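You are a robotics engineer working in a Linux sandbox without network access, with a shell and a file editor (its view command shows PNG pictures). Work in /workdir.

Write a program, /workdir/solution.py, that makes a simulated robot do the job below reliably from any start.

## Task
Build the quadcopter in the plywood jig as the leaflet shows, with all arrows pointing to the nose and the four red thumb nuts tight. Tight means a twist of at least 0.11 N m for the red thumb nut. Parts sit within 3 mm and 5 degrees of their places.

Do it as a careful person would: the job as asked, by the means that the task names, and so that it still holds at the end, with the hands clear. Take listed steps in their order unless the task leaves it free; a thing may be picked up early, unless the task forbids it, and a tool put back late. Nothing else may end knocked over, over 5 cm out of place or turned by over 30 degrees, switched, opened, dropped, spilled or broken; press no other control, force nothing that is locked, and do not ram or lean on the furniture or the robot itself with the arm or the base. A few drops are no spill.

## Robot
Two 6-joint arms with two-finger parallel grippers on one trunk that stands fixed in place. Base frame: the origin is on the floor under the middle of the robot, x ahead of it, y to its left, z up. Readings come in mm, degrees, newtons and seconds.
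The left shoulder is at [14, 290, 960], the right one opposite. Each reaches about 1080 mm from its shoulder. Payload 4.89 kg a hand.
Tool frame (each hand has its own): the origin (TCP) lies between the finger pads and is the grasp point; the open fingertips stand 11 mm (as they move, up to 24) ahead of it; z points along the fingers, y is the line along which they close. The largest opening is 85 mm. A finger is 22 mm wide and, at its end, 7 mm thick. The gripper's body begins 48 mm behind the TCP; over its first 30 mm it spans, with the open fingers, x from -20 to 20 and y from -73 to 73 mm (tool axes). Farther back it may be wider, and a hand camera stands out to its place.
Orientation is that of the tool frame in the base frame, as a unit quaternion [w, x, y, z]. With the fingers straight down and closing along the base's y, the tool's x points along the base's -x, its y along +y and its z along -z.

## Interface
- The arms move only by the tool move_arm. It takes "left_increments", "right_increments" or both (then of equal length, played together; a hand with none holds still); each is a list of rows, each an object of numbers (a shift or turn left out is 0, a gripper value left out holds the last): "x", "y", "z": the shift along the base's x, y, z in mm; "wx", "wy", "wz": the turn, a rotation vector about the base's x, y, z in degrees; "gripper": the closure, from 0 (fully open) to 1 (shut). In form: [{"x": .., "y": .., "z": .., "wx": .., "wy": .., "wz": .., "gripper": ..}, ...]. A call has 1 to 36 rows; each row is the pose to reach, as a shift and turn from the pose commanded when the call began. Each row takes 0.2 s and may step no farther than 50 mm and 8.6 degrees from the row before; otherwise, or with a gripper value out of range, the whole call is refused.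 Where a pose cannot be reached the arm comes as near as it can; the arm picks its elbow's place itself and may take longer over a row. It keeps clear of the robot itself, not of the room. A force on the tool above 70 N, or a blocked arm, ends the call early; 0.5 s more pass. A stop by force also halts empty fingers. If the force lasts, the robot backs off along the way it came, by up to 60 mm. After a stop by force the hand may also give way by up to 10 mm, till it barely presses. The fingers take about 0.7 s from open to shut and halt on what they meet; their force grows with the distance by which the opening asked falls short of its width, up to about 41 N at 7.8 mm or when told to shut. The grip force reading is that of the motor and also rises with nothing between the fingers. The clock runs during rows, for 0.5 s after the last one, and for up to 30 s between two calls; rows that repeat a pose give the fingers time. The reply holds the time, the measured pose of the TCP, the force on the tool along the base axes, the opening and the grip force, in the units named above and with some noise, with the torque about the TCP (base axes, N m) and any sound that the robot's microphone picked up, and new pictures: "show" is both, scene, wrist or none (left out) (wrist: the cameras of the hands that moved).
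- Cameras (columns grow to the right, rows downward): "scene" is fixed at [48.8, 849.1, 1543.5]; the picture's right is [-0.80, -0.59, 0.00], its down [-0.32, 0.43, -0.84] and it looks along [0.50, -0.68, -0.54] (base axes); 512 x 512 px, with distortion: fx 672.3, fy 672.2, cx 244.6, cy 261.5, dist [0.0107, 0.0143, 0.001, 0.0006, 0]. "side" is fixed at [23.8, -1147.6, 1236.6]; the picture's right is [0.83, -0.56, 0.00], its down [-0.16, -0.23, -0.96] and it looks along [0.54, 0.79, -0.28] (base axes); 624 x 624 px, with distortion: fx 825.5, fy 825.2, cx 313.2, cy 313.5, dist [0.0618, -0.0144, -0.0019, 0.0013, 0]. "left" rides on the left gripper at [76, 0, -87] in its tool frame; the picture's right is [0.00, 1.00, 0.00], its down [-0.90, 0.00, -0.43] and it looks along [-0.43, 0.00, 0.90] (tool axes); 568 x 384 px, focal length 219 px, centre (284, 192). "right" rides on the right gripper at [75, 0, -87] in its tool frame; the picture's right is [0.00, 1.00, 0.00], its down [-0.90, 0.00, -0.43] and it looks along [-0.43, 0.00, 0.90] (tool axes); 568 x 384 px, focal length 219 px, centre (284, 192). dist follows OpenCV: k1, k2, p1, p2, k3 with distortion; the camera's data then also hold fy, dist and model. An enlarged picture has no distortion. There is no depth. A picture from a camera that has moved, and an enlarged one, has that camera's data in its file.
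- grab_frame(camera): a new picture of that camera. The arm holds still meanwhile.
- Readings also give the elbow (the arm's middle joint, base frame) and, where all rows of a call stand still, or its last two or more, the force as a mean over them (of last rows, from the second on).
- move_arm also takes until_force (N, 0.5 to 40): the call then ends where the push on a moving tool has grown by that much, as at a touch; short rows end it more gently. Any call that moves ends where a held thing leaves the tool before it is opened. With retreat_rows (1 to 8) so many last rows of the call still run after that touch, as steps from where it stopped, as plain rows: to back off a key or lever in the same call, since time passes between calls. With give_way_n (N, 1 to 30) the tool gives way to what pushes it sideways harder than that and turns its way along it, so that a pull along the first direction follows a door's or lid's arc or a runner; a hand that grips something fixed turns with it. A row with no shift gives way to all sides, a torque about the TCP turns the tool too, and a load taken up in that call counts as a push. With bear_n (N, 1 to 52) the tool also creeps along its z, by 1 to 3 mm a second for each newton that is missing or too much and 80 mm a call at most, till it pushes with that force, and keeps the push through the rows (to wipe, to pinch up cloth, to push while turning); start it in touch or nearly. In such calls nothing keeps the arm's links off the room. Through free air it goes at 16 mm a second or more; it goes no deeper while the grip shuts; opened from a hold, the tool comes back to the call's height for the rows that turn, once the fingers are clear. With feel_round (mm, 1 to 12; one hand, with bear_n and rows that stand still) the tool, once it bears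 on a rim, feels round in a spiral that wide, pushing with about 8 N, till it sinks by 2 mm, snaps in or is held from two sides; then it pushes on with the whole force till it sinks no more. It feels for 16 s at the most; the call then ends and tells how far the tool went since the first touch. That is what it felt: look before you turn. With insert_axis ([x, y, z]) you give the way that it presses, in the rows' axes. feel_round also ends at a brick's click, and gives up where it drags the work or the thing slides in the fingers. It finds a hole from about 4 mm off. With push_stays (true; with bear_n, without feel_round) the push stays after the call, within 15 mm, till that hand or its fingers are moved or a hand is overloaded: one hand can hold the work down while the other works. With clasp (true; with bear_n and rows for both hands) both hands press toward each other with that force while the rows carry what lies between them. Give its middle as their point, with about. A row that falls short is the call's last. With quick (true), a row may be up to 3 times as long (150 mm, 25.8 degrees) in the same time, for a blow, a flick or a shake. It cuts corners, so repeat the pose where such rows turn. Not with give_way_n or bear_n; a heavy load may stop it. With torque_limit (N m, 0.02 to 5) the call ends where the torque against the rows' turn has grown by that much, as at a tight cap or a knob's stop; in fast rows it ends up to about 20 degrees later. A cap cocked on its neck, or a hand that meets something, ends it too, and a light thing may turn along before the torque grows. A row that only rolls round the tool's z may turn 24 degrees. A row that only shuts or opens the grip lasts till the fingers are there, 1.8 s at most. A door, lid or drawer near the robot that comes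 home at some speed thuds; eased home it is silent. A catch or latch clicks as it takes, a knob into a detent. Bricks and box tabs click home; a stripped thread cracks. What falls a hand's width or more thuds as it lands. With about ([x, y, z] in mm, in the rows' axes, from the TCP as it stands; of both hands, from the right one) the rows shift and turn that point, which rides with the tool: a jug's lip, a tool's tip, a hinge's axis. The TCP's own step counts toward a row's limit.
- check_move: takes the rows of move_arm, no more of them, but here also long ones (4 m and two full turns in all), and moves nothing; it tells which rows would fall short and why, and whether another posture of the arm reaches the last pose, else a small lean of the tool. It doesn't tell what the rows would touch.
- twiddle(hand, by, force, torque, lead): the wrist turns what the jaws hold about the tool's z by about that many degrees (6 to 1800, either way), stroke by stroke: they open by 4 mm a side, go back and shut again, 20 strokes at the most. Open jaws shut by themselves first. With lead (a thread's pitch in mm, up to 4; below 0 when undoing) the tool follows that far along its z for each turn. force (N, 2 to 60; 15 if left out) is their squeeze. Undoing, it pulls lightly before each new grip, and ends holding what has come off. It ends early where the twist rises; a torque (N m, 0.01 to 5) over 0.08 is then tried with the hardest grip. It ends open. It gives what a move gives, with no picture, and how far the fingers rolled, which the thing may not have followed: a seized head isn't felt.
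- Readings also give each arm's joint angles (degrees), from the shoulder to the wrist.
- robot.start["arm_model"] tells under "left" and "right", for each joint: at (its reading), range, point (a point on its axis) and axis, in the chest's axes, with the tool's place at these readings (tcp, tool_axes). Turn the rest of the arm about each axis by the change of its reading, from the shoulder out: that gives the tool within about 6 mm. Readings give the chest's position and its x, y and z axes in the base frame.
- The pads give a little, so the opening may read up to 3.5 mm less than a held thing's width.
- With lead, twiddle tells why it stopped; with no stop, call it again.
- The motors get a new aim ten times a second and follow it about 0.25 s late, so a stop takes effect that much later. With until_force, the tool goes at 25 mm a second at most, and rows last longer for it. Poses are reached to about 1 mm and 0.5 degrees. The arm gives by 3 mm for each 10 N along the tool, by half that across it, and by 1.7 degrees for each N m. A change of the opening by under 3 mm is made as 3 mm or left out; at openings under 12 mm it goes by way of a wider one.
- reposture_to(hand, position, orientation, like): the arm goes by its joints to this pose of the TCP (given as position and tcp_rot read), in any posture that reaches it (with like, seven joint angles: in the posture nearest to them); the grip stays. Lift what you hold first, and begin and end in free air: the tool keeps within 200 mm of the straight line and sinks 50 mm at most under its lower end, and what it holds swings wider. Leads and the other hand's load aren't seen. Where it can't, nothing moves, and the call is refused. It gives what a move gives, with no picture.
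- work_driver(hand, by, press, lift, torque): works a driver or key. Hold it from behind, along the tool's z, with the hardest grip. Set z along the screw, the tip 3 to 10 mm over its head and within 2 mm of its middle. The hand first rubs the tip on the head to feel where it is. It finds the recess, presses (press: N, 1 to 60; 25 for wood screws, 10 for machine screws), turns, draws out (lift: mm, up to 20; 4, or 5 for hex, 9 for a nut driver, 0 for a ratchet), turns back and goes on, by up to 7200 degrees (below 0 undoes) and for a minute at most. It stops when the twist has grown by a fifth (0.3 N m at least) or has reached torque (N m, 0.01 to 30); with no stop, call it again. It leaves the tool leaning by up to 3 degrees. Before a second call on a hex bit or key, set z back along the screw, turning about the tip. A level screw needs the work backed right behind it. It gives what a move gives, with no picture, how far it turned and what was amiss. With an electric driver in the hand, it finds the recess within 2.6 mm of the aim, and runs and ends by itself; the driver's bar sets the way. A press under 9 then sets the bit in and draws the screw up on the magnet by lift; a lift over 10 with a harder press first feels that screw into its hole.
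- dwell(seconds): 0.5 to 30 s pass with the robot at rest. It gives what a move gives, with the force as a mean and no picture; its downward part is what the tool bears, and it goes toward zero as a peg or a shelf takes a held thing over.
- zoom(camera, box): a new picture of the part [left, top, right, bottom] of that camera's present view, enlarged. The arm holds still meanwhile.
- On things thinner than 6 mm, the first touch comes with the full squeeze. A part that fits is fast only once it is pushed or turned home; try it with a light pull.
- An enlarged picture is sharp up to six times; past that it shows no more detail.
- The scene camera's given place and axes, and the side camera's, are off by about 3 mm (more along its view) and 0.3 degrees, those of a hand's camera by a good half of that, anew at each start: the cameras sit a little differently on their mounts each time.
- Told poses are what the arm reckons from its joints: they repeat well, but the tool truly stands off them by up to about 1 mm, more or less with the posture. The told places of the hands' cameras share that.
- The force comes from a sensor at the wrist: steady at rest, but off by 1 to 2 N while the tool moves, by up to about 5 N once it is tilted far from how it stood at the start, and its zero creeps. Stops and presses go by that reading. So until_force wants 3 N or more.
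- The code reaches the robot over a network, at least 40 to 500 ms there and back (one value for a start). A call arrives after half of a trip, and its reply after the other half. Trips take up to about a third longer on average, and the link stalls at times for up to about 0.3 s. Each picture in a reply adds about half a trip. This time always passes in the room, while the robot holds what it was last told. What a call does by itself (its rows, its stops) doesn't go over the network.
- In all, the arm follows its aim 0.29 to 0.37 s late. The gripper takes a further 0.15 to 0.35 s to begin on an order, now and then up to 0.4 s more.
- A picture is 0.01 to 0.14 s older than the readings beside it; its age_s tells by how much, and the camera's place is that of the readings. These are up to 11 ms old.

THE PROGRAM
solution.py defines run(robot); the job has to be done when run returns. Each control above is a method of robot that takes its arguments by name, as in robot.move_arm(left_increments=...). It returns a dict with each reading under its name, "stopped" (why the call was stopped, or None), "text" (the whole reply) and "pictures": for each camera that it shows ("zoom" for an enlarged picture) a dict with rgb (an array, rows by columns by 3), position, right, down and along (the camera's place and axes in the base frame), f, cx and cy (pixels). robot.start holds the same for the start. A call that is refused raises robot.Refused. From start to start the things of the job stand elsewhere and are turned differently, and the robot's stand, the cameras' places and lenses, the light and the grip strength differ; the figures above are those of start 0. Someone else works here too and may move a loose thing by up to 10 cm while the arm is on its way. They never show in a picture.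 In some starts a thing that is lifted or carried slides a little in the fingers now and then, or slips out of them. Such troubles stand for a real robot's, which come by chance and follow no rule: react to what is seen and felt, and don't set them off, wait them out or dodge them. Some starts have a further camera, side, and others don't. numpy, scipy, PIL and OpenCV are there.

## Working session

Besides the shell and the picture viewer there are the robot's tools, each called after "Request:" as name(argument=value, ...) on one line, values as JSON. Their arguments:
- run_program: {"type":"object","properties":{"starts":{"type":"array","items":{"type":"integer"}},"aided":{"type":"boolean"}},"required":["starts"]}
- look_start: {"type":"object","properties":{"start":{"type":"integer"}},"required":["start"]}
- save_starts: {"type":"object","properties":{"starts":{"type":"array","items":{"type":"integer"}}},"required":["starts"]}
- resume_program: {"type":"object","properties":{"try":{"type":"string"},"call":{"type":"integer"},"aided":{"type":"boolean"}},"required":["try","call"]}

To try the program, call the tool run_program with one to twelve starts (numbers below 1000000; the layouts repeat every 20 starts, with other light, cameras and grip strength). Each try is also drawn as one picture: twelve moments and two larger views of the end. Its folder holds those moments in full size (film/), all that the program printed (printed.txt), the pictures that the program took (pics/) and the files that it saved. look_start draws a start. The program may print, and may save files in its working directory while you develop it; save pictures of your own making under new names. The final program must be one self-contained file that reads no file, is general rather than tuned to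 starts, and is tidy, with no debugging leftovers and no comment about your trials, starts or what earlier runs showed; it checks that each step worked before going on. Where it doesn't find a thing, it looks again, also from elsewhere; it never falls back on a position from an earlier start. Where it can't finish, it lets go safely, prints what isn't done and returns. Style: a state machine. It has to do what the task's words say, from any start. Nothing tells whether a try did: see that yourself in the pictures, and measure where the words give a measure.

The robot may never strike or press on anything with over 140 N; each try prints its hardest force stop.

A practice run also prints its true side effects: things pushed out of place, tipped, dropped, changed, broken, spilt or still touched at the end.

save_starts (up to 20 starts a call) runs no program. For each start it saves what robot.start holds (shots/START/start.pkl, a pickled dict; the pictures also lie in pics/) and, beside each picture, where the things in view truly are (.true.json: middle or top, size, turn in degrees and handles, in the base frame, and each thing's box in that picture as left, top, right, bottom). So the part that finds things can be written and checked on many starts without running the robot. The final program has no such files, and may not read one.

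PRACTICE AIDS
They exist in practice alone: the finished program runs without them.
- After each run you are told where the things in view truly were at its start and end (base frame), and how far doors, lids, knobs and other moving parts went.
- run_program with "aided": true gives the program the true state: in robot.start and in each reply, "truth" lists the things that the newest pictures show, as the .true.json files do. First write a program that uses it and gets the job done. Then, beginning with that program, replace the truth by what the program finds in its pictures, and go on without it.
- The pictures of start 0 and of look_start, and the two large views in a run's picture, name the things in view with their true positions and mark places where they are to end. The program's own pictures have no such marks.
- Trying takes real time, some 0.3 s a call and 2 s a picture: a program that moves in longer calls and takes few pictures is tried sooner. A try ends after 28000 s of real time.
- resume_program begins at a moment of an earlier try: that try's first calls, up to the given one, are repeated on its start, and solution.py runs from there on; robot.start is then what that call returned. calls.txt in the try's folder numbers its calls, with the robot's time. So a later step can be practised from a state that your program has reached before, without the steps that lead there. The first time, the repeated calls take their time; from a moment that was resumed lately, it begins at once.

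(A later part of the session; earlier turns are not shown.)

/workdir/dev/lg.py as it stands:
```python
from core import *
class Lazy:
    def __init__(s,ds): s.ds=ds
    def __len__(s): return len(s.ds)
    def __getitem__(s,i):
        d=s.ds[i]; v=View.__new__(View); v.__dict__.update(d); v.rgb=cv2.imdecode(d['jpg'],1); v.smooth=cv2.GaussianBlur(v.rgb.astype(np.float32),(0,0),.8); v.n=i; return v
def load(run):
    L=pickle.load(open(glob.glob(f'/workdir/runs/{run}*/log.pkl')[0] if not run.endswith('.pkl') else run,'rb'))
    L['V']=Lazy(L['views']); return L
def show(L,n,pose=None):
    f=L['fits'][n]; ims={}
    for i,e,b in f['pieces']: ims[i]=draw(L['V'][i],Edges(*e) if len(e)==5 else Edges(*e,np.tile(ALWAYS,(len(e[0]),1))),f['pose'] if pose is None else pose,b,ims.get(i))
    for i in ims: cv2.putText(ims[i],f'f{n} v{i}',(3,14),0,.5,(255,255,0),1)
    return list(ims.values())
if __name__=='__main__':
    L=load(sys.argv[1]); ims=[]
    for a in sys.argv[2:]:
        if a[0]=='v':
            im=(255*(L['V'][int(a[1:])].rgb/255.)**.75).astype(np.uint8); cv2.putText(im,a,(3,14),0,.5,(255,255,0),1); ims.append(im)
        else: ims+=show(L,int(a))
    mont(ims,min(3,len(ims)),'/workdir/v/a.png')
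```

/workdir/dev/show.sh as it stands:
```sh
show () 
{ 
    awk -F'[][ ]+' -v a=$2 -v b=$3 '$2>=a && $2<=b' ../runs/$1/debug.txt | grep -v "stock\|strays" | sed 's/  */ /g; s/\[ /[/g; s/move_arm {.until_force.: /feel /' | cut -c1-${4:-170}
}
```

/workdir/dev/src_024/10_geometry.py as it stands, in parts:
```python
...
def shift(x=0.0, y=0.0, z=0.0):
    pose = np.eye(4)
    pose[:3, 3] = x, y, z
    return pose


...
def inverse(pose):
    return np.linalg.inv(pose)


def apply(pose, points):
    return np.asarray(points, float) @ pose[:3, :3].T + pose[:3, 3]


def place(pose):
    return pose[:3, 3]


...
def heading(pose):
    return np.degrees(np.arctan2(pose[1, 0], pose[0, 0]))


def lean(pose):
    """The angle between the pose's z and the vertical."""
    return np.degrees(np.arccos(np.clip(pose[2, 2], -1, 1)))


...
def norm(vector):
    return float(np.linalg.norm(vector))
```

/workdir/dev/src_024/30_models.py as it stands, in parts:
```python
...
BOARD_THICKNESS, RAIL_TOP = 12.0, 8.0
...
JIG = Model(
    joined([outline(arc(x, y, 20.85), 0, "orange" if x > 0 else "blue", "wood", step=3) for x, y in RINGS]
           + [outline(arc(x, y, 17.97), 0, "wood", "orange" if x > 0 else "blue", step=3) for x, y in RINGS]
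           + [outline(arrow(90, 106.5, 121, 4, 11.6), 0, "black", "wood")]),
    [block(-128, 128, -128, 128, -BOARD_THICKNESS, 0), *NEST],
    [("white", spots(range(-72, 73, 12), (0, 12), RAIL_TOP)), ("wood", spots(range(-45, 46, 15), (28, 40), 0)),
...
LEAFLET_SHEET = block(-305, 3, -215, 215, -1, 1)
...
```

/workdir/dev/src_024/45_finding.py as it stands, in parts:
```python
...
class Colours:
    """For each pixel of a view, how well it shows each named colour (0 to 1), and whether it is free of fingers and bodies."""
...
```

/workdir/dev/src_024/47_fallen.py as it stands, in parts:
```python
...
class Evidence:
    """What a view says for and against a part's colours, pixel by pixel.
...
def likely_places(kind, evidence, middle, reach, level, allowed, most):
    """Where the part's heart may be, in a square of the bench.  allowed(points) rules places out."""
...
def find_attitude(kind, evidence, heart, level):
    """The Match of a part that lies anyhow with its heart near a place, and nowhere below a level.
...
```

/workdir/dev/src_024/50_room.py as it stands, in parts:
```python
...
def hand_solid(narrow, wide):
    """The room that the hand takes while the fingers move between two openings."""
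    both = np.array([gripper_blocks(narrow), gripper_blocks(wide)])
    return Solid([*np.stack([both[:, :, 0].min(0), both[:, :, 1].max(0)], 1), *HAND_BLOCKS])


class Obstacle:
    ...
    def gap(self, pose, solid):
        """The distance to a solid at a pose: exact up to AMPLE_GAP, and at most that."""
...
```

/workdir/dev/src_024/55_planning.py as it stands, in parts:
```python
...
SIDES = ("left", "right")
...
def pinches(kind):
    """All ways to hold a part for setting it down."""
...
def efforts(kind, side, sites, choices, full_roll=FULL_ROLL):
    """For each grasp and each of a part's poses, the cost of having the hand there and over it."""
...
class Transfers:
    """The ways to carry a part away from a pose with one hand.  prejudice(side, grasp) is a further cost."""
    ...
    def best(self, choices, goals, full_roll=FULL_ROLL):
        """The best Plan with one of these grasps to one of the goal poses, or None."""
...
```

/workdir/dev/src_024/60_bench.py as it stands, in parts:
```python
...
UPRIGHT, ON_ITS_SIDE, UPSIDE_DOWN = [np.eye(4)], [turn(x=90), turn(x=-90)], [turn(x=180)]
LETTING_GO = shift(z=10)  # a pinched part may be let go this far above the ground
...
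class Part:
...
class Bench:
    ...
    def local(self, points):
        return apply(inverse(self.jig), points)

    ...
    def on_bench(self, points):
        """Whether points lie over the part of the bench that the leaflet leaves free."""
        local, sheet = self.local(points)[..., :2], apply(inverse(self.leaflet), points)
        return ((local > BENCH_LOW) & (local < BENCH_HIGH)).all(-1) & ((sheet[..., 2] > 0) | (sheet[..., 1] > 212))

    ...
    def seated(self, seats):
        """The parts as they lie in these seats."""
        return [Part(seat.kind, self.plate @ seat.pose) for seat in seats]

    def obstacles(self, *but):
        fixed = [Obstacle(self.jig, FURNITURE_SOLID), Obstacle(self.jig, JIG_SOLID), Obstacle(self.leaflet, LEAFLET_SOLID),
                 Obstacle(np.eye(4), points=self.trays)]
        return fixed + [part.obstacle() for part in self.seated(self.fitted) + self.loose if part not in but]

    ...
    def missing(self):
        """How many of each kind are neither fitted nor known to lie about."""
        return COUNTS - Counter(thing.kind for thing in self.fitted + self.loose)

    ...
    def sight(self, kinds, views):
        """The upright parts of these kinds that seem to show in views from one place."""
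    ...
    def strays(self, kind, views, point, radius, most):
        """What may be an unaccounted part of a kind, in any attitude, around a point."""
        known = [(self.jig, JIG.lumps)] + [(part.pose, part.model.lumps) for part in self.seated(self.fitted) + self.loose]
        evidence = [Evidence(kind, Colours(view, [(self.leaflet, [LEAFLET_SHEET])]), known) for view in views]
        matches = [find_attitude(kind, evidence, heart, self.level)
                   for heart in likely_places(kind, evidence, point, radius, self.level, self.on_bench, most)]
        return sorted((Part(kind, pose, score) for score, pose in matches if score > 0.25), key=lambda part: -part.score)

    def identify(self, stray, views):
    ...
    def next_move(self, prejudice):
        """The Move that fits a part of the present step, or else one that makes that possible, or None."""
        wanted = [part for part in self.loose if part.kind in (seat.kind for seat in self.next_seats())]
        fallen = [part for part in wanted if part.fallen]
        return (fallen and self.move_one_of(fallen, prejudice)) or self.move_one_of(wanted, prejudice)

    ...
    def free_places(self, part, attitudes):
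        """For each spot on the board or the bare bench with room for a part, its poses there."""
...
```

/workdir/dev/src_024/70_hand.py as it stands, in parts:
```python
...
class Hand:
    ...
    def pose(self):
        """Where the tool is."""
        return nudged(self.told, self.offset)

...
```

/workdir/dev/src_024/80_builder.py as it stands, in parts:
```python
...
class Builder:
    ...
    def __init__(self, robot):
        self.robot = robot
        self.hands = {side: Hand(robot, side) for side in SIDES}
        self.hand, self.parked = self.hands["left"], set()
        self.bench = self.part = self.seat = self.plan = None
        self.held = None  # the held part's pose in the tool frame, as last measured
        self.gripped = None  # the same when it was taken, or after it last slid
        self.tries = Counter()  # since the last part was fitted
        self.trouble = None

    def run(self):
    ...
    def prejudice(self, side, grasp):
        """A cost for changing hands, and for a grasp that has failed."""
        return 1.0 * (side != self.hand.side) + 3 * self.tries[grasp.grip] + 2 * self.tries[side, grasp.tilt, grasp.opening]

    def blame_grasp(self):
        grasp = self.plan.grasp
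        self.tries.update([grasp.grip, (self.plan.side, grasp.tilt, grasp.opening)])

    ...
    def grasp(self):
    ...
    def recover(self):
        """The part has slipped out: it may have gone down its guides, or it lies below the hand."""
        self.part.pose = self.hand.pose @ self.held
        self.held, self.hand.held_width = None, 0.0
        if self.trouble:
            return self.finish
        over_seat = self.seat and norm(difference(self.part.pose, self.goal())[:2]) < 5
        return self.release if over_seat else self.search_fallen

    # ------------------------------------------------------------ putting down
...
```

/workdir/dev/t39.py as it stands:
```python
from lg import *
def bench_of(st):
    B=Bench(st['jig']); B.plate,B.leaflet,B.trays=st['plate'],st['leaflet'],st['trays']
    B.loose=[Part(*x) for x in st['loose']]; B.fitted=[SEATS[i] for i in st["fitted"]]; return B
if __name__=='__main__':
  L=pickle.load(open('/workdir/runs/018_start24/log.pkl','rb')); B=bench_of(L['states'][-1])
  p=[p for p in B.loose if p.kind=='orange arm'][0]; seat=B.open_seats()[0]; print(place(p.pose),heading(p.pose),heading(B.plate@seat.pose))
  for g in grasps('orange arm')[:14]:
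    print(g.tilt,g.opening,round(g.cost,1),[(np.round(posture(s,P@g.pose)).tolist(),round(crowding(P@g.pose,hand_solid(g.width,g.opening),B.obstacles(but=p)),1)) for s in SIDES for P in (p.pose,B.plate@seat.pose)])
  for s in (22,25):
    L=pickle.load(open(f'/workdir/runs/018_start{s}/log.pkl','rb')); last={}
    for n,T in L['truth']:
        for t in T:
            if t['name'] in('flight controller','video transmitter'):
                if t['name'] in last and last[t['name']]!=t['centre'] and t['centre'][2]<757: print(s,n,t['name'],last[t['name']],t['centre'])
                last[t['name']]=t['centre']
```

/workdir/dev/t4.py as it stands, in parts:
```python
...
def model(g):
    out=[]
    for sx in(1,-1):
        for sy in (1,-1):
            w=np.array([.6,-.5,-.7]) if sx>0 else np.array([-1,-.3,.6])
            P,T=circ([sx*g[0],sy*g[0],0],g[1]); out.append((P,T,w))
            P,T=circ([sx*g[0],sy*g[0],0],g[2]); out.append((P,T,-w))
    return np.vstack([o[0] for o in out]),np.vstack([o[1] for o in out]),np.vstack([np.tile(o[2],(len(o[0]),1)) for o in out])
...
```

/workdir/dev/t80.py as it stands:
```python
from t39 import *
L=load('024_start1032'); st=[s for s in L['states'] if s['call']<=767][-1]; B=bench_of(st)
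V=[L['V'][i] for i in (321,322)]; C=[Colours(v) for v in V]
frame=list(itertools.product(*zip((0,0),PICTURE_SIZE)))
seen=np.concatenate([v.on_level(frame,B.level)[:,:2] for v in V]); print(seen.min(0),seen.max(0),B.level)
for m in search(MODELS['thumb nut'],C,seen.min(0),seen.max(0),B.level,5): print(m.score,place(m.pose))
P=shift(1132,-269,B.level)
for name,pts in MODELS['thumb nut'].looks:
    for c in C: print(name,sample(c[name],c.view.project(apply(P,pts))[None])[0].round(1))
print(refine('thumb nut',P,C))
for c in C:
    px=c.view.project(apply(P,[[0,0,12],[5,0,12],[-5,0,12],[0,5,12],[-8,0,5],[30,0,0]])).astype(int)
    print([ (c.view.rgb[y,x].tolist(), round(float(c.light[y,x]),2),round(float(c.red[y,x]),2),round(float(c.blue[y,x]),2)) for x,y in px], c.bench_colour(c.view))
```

```bash
cd /workdir/dev; export OMP_NUM_THREADS=1; cat >> t80.py <<'P'
print([(p.kind,round(p.score,2),B.local(p.middle).round()) for p in B.loose], B.missing())
S=B.sight({'thumb nut'},V); print([(p.kind,round(p.score,2),B.local(p.middle).round(),B.on_bench(p.middle)) for p in S])
print(apply(inverse(B.leaflet),S[0].middle), B.local(place(B.leaflet)))
for s in L['states']:
    if 759<=s['call']<=810: print(s['call'],[(k,round(sc,2),B.local(place(p)).round().tolist(),round(lean(p))) for k,p,sc in s['loose']], len(s['fitted']))
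for s in L['strays']:
    if 770<=s['call']<=780: print(s['call'],[(k,round(sc,2),B.local(place(p)).round().tolist(),round(lean(p))) for k,p,sc in s['state']['loose']])
P
python t80.py | tail -12
```

```text
       [   0.  ,    0.  ,    0.  ,    1.  ]]))
[([28, 0, 0], -0.71, 2.31, 0.06), ([81, 13, 9], -0.06, 1.59, -0.1), ([88, 13, 9], 0.02, 1.79, -0.1), ([86, 13, 11], -0.03, 1.7, -0.07), ([56, 38, 34], -0.39, 0.49, 0.0), ([80, 94, 85], -0.05, -0.01, 0.01)] [ 89.71 105.    93.63]
[([37, 0, 0], -0.69, 2.03, -0.04), ([80, 14, 10], -0.17, 1.51, -0.1), ([88, 12, 10], -0.1, 1.84, -0.09), ([86, 12, 9], -0.13, 1.77, -0.12), ([53, 34, 30], -0.53, 0.53, -0.01), ([77, 93, 83], -0.2, -0.01, -0.01)] [100.38 118.37 107.13]
[('thumb nut', 0.75, array([-259.,  199.,   -5.])), ('thumb nut', 0.71, array([46., 25., 20.]))] Counter()
[('thumb nut', 0.77, array([-297.,  251.,   -7.]), np.True_), ('thumb nut', 0.28, array([-286.,  249.,   -7.]), np.True_), ('thumb nut', 0.28, array([-345.,   13.,   -7.]), np.False_), ('thumb nut', 0.28, array([-345., -161.,   -7.]), np.False_), ('thumb nut', 0.22, array([-297.,  -96.,   -7.]), np.False_)]
[ -73.73  314.48 -120.69] [-156.42  -64.12   -9.74]
759 [('thumb nut', 0.75, [-261.0, 199.0, -11.0], 0), ('thumb nut', 0.71, [40.0, 26.0, 19.0], 86)] 16
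763 [('thumb nut', 0.75, [-259.0, 199.0, -11.0], 0), ('thumb nut', 0.71, [40.0, 26.0, 19.0], 86)] 16
778 [('thumb nut', 0.77, [-297.0, 251.0, -13.0], 0), ('thumb nut', 0.6, [-297.0, 258.0, -5.0], 88)] 16
800 [('thumb nut', 0.77, [-297.0, 251.0, -13.0], 0), ('thumb nut', 0.65, [10.0, 38.0, -0.0], 0)] 16
774 [('thumb nut', 0.77, [-297.0, 251.0, -13.0], 0)]
778 [('thumb nut', 0.77, [-297.0, 251.0, -13.0], 0)]
```

```bash
cd /workdir/dev; export OMP_NUM_THREADS=1; cat > t81.py <<'P'
from t39 import *
import time
L=load('024_start1032'); st=[s for s in L['states'] if s['call']==778][-1]; B=bench_of(st); B.loose=B.loose[:1]
t=time.time(); m=B.next_move(lambda s,g:0); print(time.time()-t, m and (m.seat,m.plan.side,m.plan.cost,m.plan.grasp.tilt,m.plan.grasp.is_pinch))
for x in (-240,-270,-300,-315,-330):
    row=''
    for y in range(170,450,30):
        B.loose=[Part('thumb nut',B.jig@shift(x,y,-BOARD_THICKNESS))]
        m=B.next_move(lambda s,g:0); row+=' .   ' if not m else f"{'P' if m.plan.grasp.is_pinch else 'g'}{m.plan.cost:3.0f} "
    print(x,row)
print(place(B.jig))
P
python t81.py
```

```text
1.0188350677490234 None
-240  .   g 17 g 13 g 12 g 11 g 11 g 11 g 10 g 10 g 10 
-270  .   g 26 g 19 g 17 g 16 g 16 g 16 g 16 g 16 g 16 
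-300  .    .    .    .    .    .    .   g 29 g 28 g 29 
-315  .    .    .    .    .    .    .    .    .    .   
-330  .    .    .    .    .    .    .    .    .    .   
[834.43 -20.42 751.24]
```

```bash
cd /workdir/dev; export OMP_NUM_THREADS=1; cat > t82.py <<'P'
from t39 import *
import time
L=load('024_start1025'); st=[s for s in L['states'] if s['call']>=560][0]; B=bench_of(st)
p=[p for p in B.loose if p.kind=='video transmitter'][0]; print(st['call'],B.local(p.middle).round(),lean(p.pose),p.pose[:3,:3].round(2))
obs=B.obstacles(p); names=['furn','jig','leaf','trays']+[q.kind for q in B.seated(B.fitted)+B.loose if q is not p]
ch=pinches(p.kind); res=[]
for side in SIDES:
    E=efforts(p.kind,side,np.array([p.pose]),ch)[:,0]
    for k in np.nonzero(E<np.inf)[0]:
        g=ch[k]; S=hand_solid(g.width,g.opening); gaps=[o.gap(p.pose@g.pose,S) for o in obs[:13]]
        res.append((min(gaps),names[int(np.argmin(gaps))],side,g.grip,g.tilt,g.opening,g))
res.sort(key=lambda r:-r[0]); print(len(res), sum(r[0]>.5 for r in res))
for r in res[:12]: print(round(r[0],1),r[1:6])
T=Transfers(p.kind,p.pose,obs)
for nm,att in (('up',UPRIGHT),('side',ON_ITS_SIDE),('down',UPSIDE_DOWN)):
    pl=list(itertools.islice(B.free_places(p,att),6)); print(nm,[ (lambda q:q and round(q.cost))(T.best(ch,[LETTING_GO@x for x in ps])) for ps in pl])
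P
python t82.py; grep -n "^TRANSMITTER" -A14 ../src/30_models.py
```

```text
570 [34. 74.  7.] 162.9531815082317 [[ 0.68  0.69 -0.23]
 [ 0.67 -0.72 -0.18]
 [-0.29 -0.03 -0.96]]
3543 0
-0.1 ('orange arm', 'left', Pinch(point=(0, 0, 6), axis='y', width=32, deeper=2.0), -120, 54)
-0.1 ('orange arm', 'right', Pinch(point=(0, 0, 6), axis='y', width=32, deeper=2.0), -120, 54)
-0.1 ('orange arm', 'left', Pinch(point=(0, 0, 6), axis='y', width=32, deeper=2.0), 120, 54)
-0.1 ('orange arm', 'right', Pinch(point=(0, 0, 6), axis='y', width=32, deeper=2.0), 120, 54)
-0.2 ('orange arm', 'left', Pinch(point=(0, 0, 6), axis='y', width=32, deeper=2.0), -105, 54)
-0.3 ('orange arm', 'left', Pinch(point=(0, 0, 6), axis='y', width=32, deeper=2.0), -105, 54)
-0.3 ('orange arm', 'left', Pinch(point=(0, 0, 6), axis='y', width=32, deeper=2.0), -135, 54)
-0.3 ('orange arm', 'right', Pinch(point=(0, 0, 6), axis='y', width=32, deeper=2.0), -135, 54)
-0.3 ('orange arm', 'left', Pinch(point=(0, 0, 6), axis='y', width=32, deeper=2.0), 135, 54)
-0.3 ('orange arm', 'right', Pinch(point=(0, 0, 6), axis='y', width=32, deeper=2.0), 135, 54)
-0.3 ('orange arm', 'left', Pinch(point=(0, 0, 6), axis='y', width=32, deeper=2.0), -150, 54)
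-0.3 ('orange arm', 'right', Pinch(point=(0, 0, 6), axis='y', width=32, deeper=2.0), -150, 54)
up [None, None, None, None, None, None]
side [None, None, None, None, None, None]
down [None, None, None, None, None, None]
161:TRANSMITTER = Model(
162-    joined([outline(rounded(14, 15.95, 3), 10.85, "green", "ground black", 11.15, slants=(-0.5, 1))]
163-           + [hole(0, y, 1.93, 11.05, "green", "black") for y in (10, -10)]
164-           + [outline([(x + 0.5 * way, -14 * way), (x + 0.5 * way, 14 * way)], 13.2, "green", "black", step=3, slants=WALL_IN_VIEW)
165-              for x in (-12, -9, -6, 6, 9, 12) for way in (1, -1)]
166-           + [outline([(12.5 * way, -14 * way), (12.5 * way, 14 * way)], 13.2, "green", "ground black", slants=(-1, -0.62))
167-              for way in (1, -1)]),
168-    [block(-14, 14, -16, 16, 0, 11.5), block(-36, -14, -3, 3, 4, 22), block(-49, -34, -6, 6, 16, 31)],
169-    [("green", spots((-10, -6, 6, 10), (4, 12), 11.4)), ("black", spots((-44, -40), (0, 2), 26)),
170-     ("-green", np.r_[spots((-8, 8), (25,), 6), spots((23,), (3, 11), 6)])],
171-    [slab("green", -14, 14, -16, 16, 0, 12), rod("black", (-16, 0, 8), (-36, 0, 20), 1.7), rod("black", (-36, 0, 20), (-46, 0, 26), 6)])
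172-
173-SPACER = Model(
174-    joined([hole(0, 0, 2.26, SPACER_HEIGHT, "white", "black"),
175-            outline(arc(0, 0, 5.95), SPACER_HEIGHT, "grey", "grey", step=1),
```

```bash
cd /workdir/dev; export OMP_NUM_THREADS=1; . ./show.sh; show 024_start1030 159 172 220 | head -20; python - <<'P'
from t39 import *
L=load('024_start1030')
for n,T in L['truth']:
    if 160<n<172: print(n,[(t['centre'],t['tilt'],t.get('turn')) for t in T if 'blue' in t['name']])
q=[p for p in L['plans'] if p['call']==159][0]; print(place(q['start']),heading(q['start']),place(q['goal']),heading(q['goal']),place(q['start']@q['grasp']),q['side'])
P
sed -n 160,172p ../runs/024_start1030/calls.txt; grep -l "on the floor" ../runs/*/printed.txt 2>/dev/null | head
```

```text
[159 340] fit#49 measure_work v[65] sup 0.85 n 315 d [-0.14 -0.16 -0.03 0. 0. 0.01] at [784.82 80.1 760.54] 
[159 340] fit#50 check v[65] sup 0.65 n 198 d [0.27 -0.03 0.42 0.28 0.48 0.24] at [785.09 80.07 763.46] 
[159 340] judge
[159 340] == blue arm to [0. 0. 2.5] left tilt 0 open 28.2 cost 1.7 score 0.91 [169. -227. 12.]
[161 347] fit#51 refine v[66] sup 0.87 n 0 d [0.32 -0.38 -2.78 -0.12 -0.07 -0.18] at [618.67 394.74 737. ] 
[163 348] fit#52 approach v[66, 67] sup 0.84 n 419 d [-0.47 0.14 1.59 1.18 -0.28 0.25] at [618.21 394.88 738.6 ] 
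[163 348] fit#53 approach v[67] sup 0.88 n 207 d [-0. -0. 0.01 0.04 -0.02 -0.02] at [618.2 394.88 738.61] 
[163 348] grasp
[164 352] feel 5} pos [616.7, 315.8, 766.9] F [0.1, -0.3, 1.3] T [0.05, 0.03, 0.01] w 28.5 | 16
[165 354] shut 13.6 for 14.2
[165 354] width 13.6
[165 354] lift
[167 356] fit#54 measure_held v[68] sup 0.94 n 148 d [-0.1 -0.13 0.35 0.22 -0.01 0.05] at [618.1 394.89 769.21] 
[167 356] align
[168 360] move_arm {} pos [699.2, 193.9, 855.5] F [0.1, 0.1, 0.8] T [-0.02, 0.01, 0.0] w 0.0 | stopped in row 12 (left hand): the held thing left the tool; the commanded pose is now the measured one 27
[168 360] text heard: thud
[168 360] recover
[168 360] search_fallen
[169 363] text heard: thud
161 [([616.0, 305.0, 761.0], 5, None), ([849.0, 144.0, 778.0], 0, None)]
162 [([616.0, 305.0, 761.0], 5, None), ([849.0, 144.0, 778.0], 0, None)]
163 [([616.0, 305.0, 761.0], 5, None), ([849.0, 144.0, 778.0], 0, None)]
164 [([616.0, 305.0, 761.0], 5, None), ([849.0, 144.0, 778.0], 0, None)]
165 [([616.0, 305.0, 761.0], 5, None), ([849.0, 144.0, 778.0], 0, None)]
166 [([616.0, 305.0, 791.0], 5, None), ([849.0, 144.0, 778.0], 0, None)]
167 [([616.0, 305.0, 791.0], 5, None), ([849.0, 144.0, 778.0], 0, None)]
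168 [([561.0, 226.0, 727.0], 69, None), ([849.0, 144.0, 778.0], 0, None)]
169 [([500.0, 401.0, 13.0], 90, None), ([849.0, 144.0, 778.0], 0, None)]
170 [([500.0, 401.0, 13.0], 90, None), ([849.0, 144.0, 778.0], 0, None)]
171 [([500.0, 401.0, 13.0], 90, None), ([849.0, 144.0, 778.0], 0, None)]
[618.36 395.12 739.78] -91.85623920936624 [784.82  80.1  763.04] -44.86592542881509 [616.29 317.36 773.  ] left
160 346.7 s move_arm
161 346.7 s zoom
162 348.5 s move_arm
163 348.6 s zoom
164 352.5 s move_arm
165 354.2 s move_arm
166 355.8 s move_arm
167 355.9 s zoom
168 359.5 s move_arm
169 362.7 s move_arm
170 362.7 s zoom
171 362.8 s zoom
172 364.3 s move_arm
```

```bash
cd /workdir; python - <<'P'
def sub(f,a,b):
    s=open(f).read(); assert s.count(a)==1,(f,a,s.count(a)); open(f,'w').write(s.replace(a,b))
f='src/80_builder.py'
sub(f,'''        self.tries = Counter()  # since the last part was fitted
''','''        self.tries = Counter()  # since the last part was fitted
        self.failures = Counter()  # of grasps, since a part was last brought to another place
''')
sub(f,'''        """A cost for changing hands, and for a grasp that has failed."""
        return 1.0 * (side != self.hand.side) + 3 * self.tries[grasp.grip] + 2 * self.tries[side, grasp.tilt, grasp.opening]
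''','''        """A cost for changing hands, and for a grasp that has failed.  Three failures rule a grip out."""
        return (side != self.hand.side) + 3 * self.failures[grasp.grip] ** 3 + 2 * self.failures[side, grasp.tilt, grasp.opening]
''')
sub(f,"        self.tries.update([grasp.grip,","        self.failures.update([grasp.grip,")
sub(f,'''        if self.trouble:
            return self.finish
        return self.check if''','''        if self.trouble:
            return self.finish
        if self.plan.goal is not self.plan.start:
            self.failures.clear()
        return self.check if''')
f='src/60_bench.py'
sub(f,'''        known = [(self.jig, JIG.lumps)] + [(part.pose, part.model.lumps) for part in self.seated(self.fitted) + self.loose]
        evidence = [Evidence(kind, Colours(view, [(self.leaflet, [LEAFLET_SHEET])]), known) for view in views]
        matches = [find_attitude(kind, evidence, heart, self.level)
                   for heart in likely_places(kind, evidence, point, radius, self.level, self.on_bench, most)]
        return sorted((Part(kind, pose, score) for score, pose in matches if score > 0.25), key=lambda part: -part.score)
''','''        known = self.seated(self.fitted) + self.loose
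        lumps = [(self.jig, JIG.lumps)] + [(part.pose, part.model.lumps) for part in known]
        evidence = [Evidence(kind, Colours(view, [(self.leaflet, [LEAFLET_SHEET])]), lumps) for view in views]
        matches = [find_attitude(kind, evidence, heart, self.level)
                   for heart in likely_places(kind, evidence, point, radius, self.level, self.on_bench, most)]
        strays = [Part(kind, pose, score) for score, pose in sorted(matches, key=lambda match: -match.score) if score > 0.25]
        return [stray for stray in strays if all(norm(stray.heart - part.heart) > 9 for part in known if part.kind == kind)]
''')
P
grep -n "tries\[" src/80_builder.py; cat src/20_shapes.py src/40_vision.py
```

```text
67:        self.tries[what] += 1
68:        return self.tries[what] > most
118:        if self.trouble or self.tries["halt"] > 6:
121:            return self.put_back if self.tries["halt"] % 2 == 0 else self.align if self.seat else self.put_down
184:        if self.tries["search"] == 3:
187:        stations, height = (OTHER_STATIONS, 250) if self.tries["search"] == 2 else (SURVEY_STATIONS, 320)
402:        if not home and self.measure_held() and self.tries["insert"] and self.short() > rise / 2:
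412:            del self.tries["insert"]
# ---------------------------------------------------------------- shapes

COLOUR = {name: np.array(rgb, float) for name, rgb in {
    "black": (25, 26, 30), "grey": (95, 95, 102), "white": (200, 200, 200),
    "ground": (140, 140, 110), "wood": (165, 130, 85), "orange": (205, 95, 30),
    "blue": (35, 80, 165), "yellow": (200, 165, 30), "gold": (175, 130, 35),
    "purple": (75, 35, 115), "green": (25, 100, 45), "red": (165, 25, 25),
    "bench": (120, 150, 130), "paper": (190, 160, 170)}.items()}

Edges = namedtuple("Edges", "points tangents walls contrast slants")
# A convex piece of one colour.
Lump = namedtuple("Lump", "colour corners")
# From where an edge counts: a range of the sine of the angle at which its wall shows.
ALWAYS, WALL_HIDDEN, WALL_IN_VIEW = (-1.0, 1.0), (-1.0, 0.1), (0.3, 1.0)


def arc(x, y, radius, start=0, end=360):
    angles = np.radians(np.linspace(start, end, max(4, int(abs(end - start) / 12))))
    return [(x + radius * np.cos(a), y + radius * np.sin(a)) for a in angles]


def rectangle(x0, x1, y0, y1):
    return [(x1, y0), (x1, y1), (x0, y1), (x0, y0), (x1, y0)]


def rounded(x, y, radius):
    """A rectangle about the origin with half sides x and y and round corners."""
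    a, b = x - radius, y - radius
    return mirrored(arc(a, b, radius, 0, 90) + arc(-a, b, radius, 90, 180))


def arrow(tail, neck, tip, shaft, head):
    return mirrored([(tip, 0), (neck, head), (neck, shaft), (tail, shaft)])


def mirrored(left_half):
    """A closed outline from its left half, which runs from the nose to the tail."""
    return left_half + [(x, -y) for x, y in reversed(left_half)] + left_half[:1]


def corners(x, y):
    return [(x, y), (-x, y), (-x, -y), (x, -y)]


def outline(path, z, inner, outer, wall=0.0, step=1.5, slants=ALWAYS):
    """Edge samples along a path at height z with the colour `inner` to its left.

    `outer` may name several colours.  With the same colour on both sides, any step in colour
    counts.  `wall` is how far the inner colour runs down the side, for silhouettes.
    """
    path = np.array(path, float)
    legs = np.diff(path, axis=0)
    lengths = np.linalg.norm(legs, axis=1)
    path, legs, lengths = path[:-1][lengths > 1e-6], legs[lengths > 1e-6], lengths[lengths > 1e-6]
    ends = np.cumsum(lengths)
    count = max(int(round(ends[-1] / step)), 2 if len(legs) == 1 else 12)
    along = (np.arange(count) + 0.5) * ends[-1] / count
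    leg = np.searchsorted(ends, along)
    tangents = unit(legs[leg])
    points = path[leg] + tangents * (along - ends[leg] + lengths[leg])[:, None]
    contrast = unit(sum(unit(COLOUR[inner] - COLOUR[name]) for name in outer.split()))
    return Edges(np.c_[points, np.full(count, z)], np.c_[tangents, np.zeros(count)], np.full(count, float(wall)),
                 np.tile(contrast, (count, 1)), np.tile(slants, (count, 1)))


def hole(x, y, radius, z, around, within, wall=0.0):
    return outline(arc(x, y, radius, 360, 0), z, around, within, wall, step=1.0)


def flanks(left_path, z, inner, outer, wall=0.0):
    """An open outline on the left side, running tailward, and its mirror image."""
    right_path = [(x, -y) for x, y in reversed(left_path)]
    return joined([outline(path, z, inner, outer, wall) for path in (left_path, right_path)])


def moved(edges, pose):
    return edges._replace(points=apply(pose, edges.points), tangents=edges.tangents @ pose[:3, :3].T)


def joined(pieces):
    return Edges(*(np.concatenate(column) for column in zip(*pieces)))


def spots(xs, ys, z):
    """A grid of points at height z, mirrored to both sides."""
    return np.array([(x, side * y, z) for x in xs for y in ys for side in (1, -1)], float)


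def ring_spots(x, radius, z):
    return np.array([(a, b, z) for a, b in arc(x, 0, radius)[::3]])


def block(x0, x1, y0, y1, z0, z1):
    return [[x0, y0, z0], [x1, y1, z1]]


def column(x, y, radius, z0, z1):
    return block(x - radius, x + radius, y - radius, y + radius, z0, z1)


def drum(x, y, radius, z0, z1):
    """Two crossed blocks that enclose an upright cylinder more closely than one."""
    return [block(x - a, x + a, y - b, y + b, z0, z1) for a, b in itertools.permutations((radius, 0.71 * radius))]


def corner_points(blocks):
    return np.array([point for low, high in np.asarray(blocks, float) for point in itertools.product(*zip(low, high))])


def slab(colour, *bounds):
    return Lump(colour, corner_points([block(*bounds)]))


def rod(colour, start, end, radius, end_radius=None):
    ring = np.array(arc(0, 0, 1, 0, 348)[::2]) @ np.linalg.svd([np.subtract(end, start)])[2][1:]
    return Lump(colour, np.r_[start + radius * ring, end + (end_radius or radius) * ring])


def hidden(eye, points, bodies):
    """Which points a body hides from the eye.  A body is (pose, blocks)."""
    result = np.zeros(len(points), bool)
    for pose, blocks in bodies:
        local = inverse(pose)
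        start = apply(local, eye)
        rays = apply(local, points) - start
        rays[np.abs(rays) < 1e-9] = 1e-9
        crossings = (np.asarray(blocks)[:, :, None, :] - start) / rays
        enter, leave = crossings.min(1).max(2), crossings.max(1).min(2)
        short_of_point = 1 - 0.5 / np.linalg.norm(rays, axis=1)
        result |= ((enter < leave) & (enter < short_of_point) & (leave > 0)).any(0)
    return result

# ---------------------------------------------------------------- pictures

CAMERA = shift(75.0, 0.0, -87.2) @ turn(y=-25.46) @ turn(z=90)
PICTURE_SIZE = np.array([568, 384])
FOCAL = 219.4

Fit = namedtuple("Fit", "pose support count")


class View:
    """A hand camera's picture.  `mount` is the camera's true pose in the tool frame."""

    def __init__(self, picture, mount=CAMERA, opening=None):
        u, _, vt = np.linalg.svd(np.array([picture["right"], picture["down"], picture["along"]]).T)
        told = shift(*picture["position"])
        told[:3, :3] = u @ vt
        self.tool = told @ inverse(CAMERA)
        self.camera = self.tool @ mount
        self.fingers = [] if opening is None else [(self.tool, gripper_blocks(opening, margin=1.5))]
        self.focal = picture["f"]
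        self.centre = np.array([picture["cx"], picture["cy"]]) - 0.5
        self.rgb = np.asarray(picture["rgb"])
        self.smooth = cv2.GaussianBlur(self.rgb.astype(np.float32), (0, 0), 0.8)

    @property
    def eye(self):
        return place(self.camera)

    def depth(self, points):
        return np.maximum((points - self.eye) @ self.camera[:3, 2], 1e-3)

    def project(self, points):
        local = (points - self.eye) @ self.camera[:3, :2]
        return self.centre + self.focal * local / self.depth(points)[..., None]

    def rays(self, pixels):
        flat = (np.asarray(pixels, float) - self.centre) / self.focal
        return flat @ self.camera[:3, :2].T + self.camera[:3, 2]

    def on_level(self, pixels, z):
        rays = self.rays(pixels)
        return self.eye + rays * ((z - self.eye[2]) / np.minimum(rays[..., 2:], -1e-3))

    def contains(self, pixels, margin=0):
        size = np.array(self.rgb.shape[1::-1])
        return ((pixels >= margin) & (pixels <= size - 1 - margin)).all(-1)

    def sees(self, points, bodies=(), margin=2):
        seen = self.contains(self.project(points), margin)
        if seen.any():
            seen[seen] = ~hidden(self.eye, points[seen], [*self.fingers, *bodies])
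        return seen


def sample(image, pixels):
    pixels = np.clip(pixels, -10, 5000).astype(np.float32)
    return cv2.remap(image, pixels[..., 0], pixels[..., 1], cv2.INTER_LINEAR, borderMode=cv2.BORDER_REPLICATE)


def match_edges(view, edges, pose, reach, bodies):
    """Look across each visible edge sample, up to `reach` mm, for its step in colour.

    Gives for each sample its place (part frame), the eye, the unit normal of the plane through
    the eye and the step found, and a weight: 0 where there was no step.
    """
    eye = apply(inverse(pose), view.eye)
    outward = np.cross(edges.tangents, UP)
    slant = (unit(eye - edges.points) * outward).sum(1)
    local = edges.points - np.outer(edges.walls * (slant > 0), UP)
    points = apply(pose, local)
    seen = view.sees(points, bodies, margin=4) & (edges.slants[:, 0] <= slant) & (slant <= edges.slants[:, 1])
    if not seen.any():
        return np.zeros((0, 3)), np.zeros((0, 3)), np.zeros((0, 3)), np.zeros(0)
    local, points = local[seen], points[seen]
    pixels = view.project(points)
    along = unit(view.project(points + 0.05 * edges.tangents[seen] @ pose[:3, :3].T) - pixels)
    across = np.c_[along[:, 1], -along[:, 0]]
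    scale = view.focal / np.median(view.depth(points))
    span = max(reach * scale, 2.0)
    offsets = np.arange(-span - 1.5, span + 1.6, 0.5)
    lines = pixels[:, None] + offsets[:, None] * across[:, None]
    side = along[:, None] * min(0.3 * scale, 2.0)
    profile = sum(sample(view.smooth, lines + k * side) for k in (-1, 0, 1)) / 3
    change, offsets, contrast = (profile[:, 4:] - profile[:, :-4]) / 2, offsets[2:-2], edges.contrast[seen, None]
    slope = np.where(contrast.any(2), (change * contrast).sum(2), np.linalg.norm(change, axis=2))
    before, here, after = slope[:, :-2], slope[:, 1:-1], slope[:, 2:]
    peaks = np.where((here >= before) & (here > after), np.maximum(here, 0), 0)
    best = np.argmax(np.sqrt(peaks) * np.exp(-0.5 * (offsets[1:-1] / span) ** 2), axis=1)
    row = np.arange(len(best))
    a, b, c = before[row, best], here[row, best], after[row, best]
    found = pixels + across * (offsets[1 + best] + 0.25 * (a - c) / np.minimum(a - 2 * b + c, -1e-6))[:, None]
    normals = unit(np.cross(view.rays(found), view.rays(found + along)))
    return local, np.tile(view.eye, (len(local), 1)), normals, np.clip((peaks[row, best] - 2.0) / 6.0, 0, 1)


def fit_pieces(pieces, pose, spread, reaches, expected=None, axes=np.eye(3)):
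    """Refine a pose so that its edges lie on those in the views.

    A piece is (view, edges, the bodies that may hide them).  `spread` is how far the pose may
    be expected to lie from `expected`, along and about `axes`.  The fit's support is the share
    of the visible samples that found their edge.
    """
    expected = pose if expected is None else expected
    frame = np.kron(np.eye(2), axes)
    stiffness = frame @ np.diag(1 / np.array(spread, float) ** 2) @ frame.T
    for reach in reaches:
        matches = [match_edges(view, edges, pose, reach, bodies) for view, edges, bodies in pieces]
        local, eyes, normals, weights = (np.concatenate(column) for column in zip(*matches))
        if len(local) < 8:
            return Fit(pose, 0.0, len(local))
        for _ in range(4):
            points = apply(pose, local)
            errors = ((points - eyes) * normals).sum(1)
            slopes = np.c_[normals, np.radians(np.cross(points - place(pose), normals))]
            trust = weights / (1 + (errors / (0.3 * reach)) ** 2) ** 2 / 0.4 ** 2
            step = np.linalg.solve(slopes.T @ (slopes * trust[:, None]) + stiffness,
                                   -slopes.T @ (trust * errors) - stiffness @ difference(pose, expected))
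            pose = nudged(pose, step)
    return Fit(pose, float(np.mean((weights > 0.2) & (np.abs(errors) < 0.4))), len(local))


def fit_edges(edges, pose, views, spread, reaches, bodies=(), **prior):
    return fit_pieces([(view, edges, bodies) for view in views], pose, spread, reaches, **prior)


def camera_mount(pictures):
    """The camera's pose on the hand from pictures of the open fingers, or None."""
    views, edges = [View(picture) for picture in pictures], open_gripper_edges()
    tool = views[0].tool
    fits = []
    for guess in sorted(itertools.product((0, -3, 3), repeat=3), key=norm):
        fits.append(fit_edges(edges, tool @ shift(*guess), views, spread=(3, 3, 3, 0.3, 0.3, 0.3),
                              reaches=(3, 2, 1, 0.6, 0.3, 0.2), expected=tool))
        if fits[-1].support > 0.93:
            break
    best = max(fits, key=lambda fit: fit.support)
    return inverse(best.pose) @ views[0].camera if best.support > 0.8 else None
```

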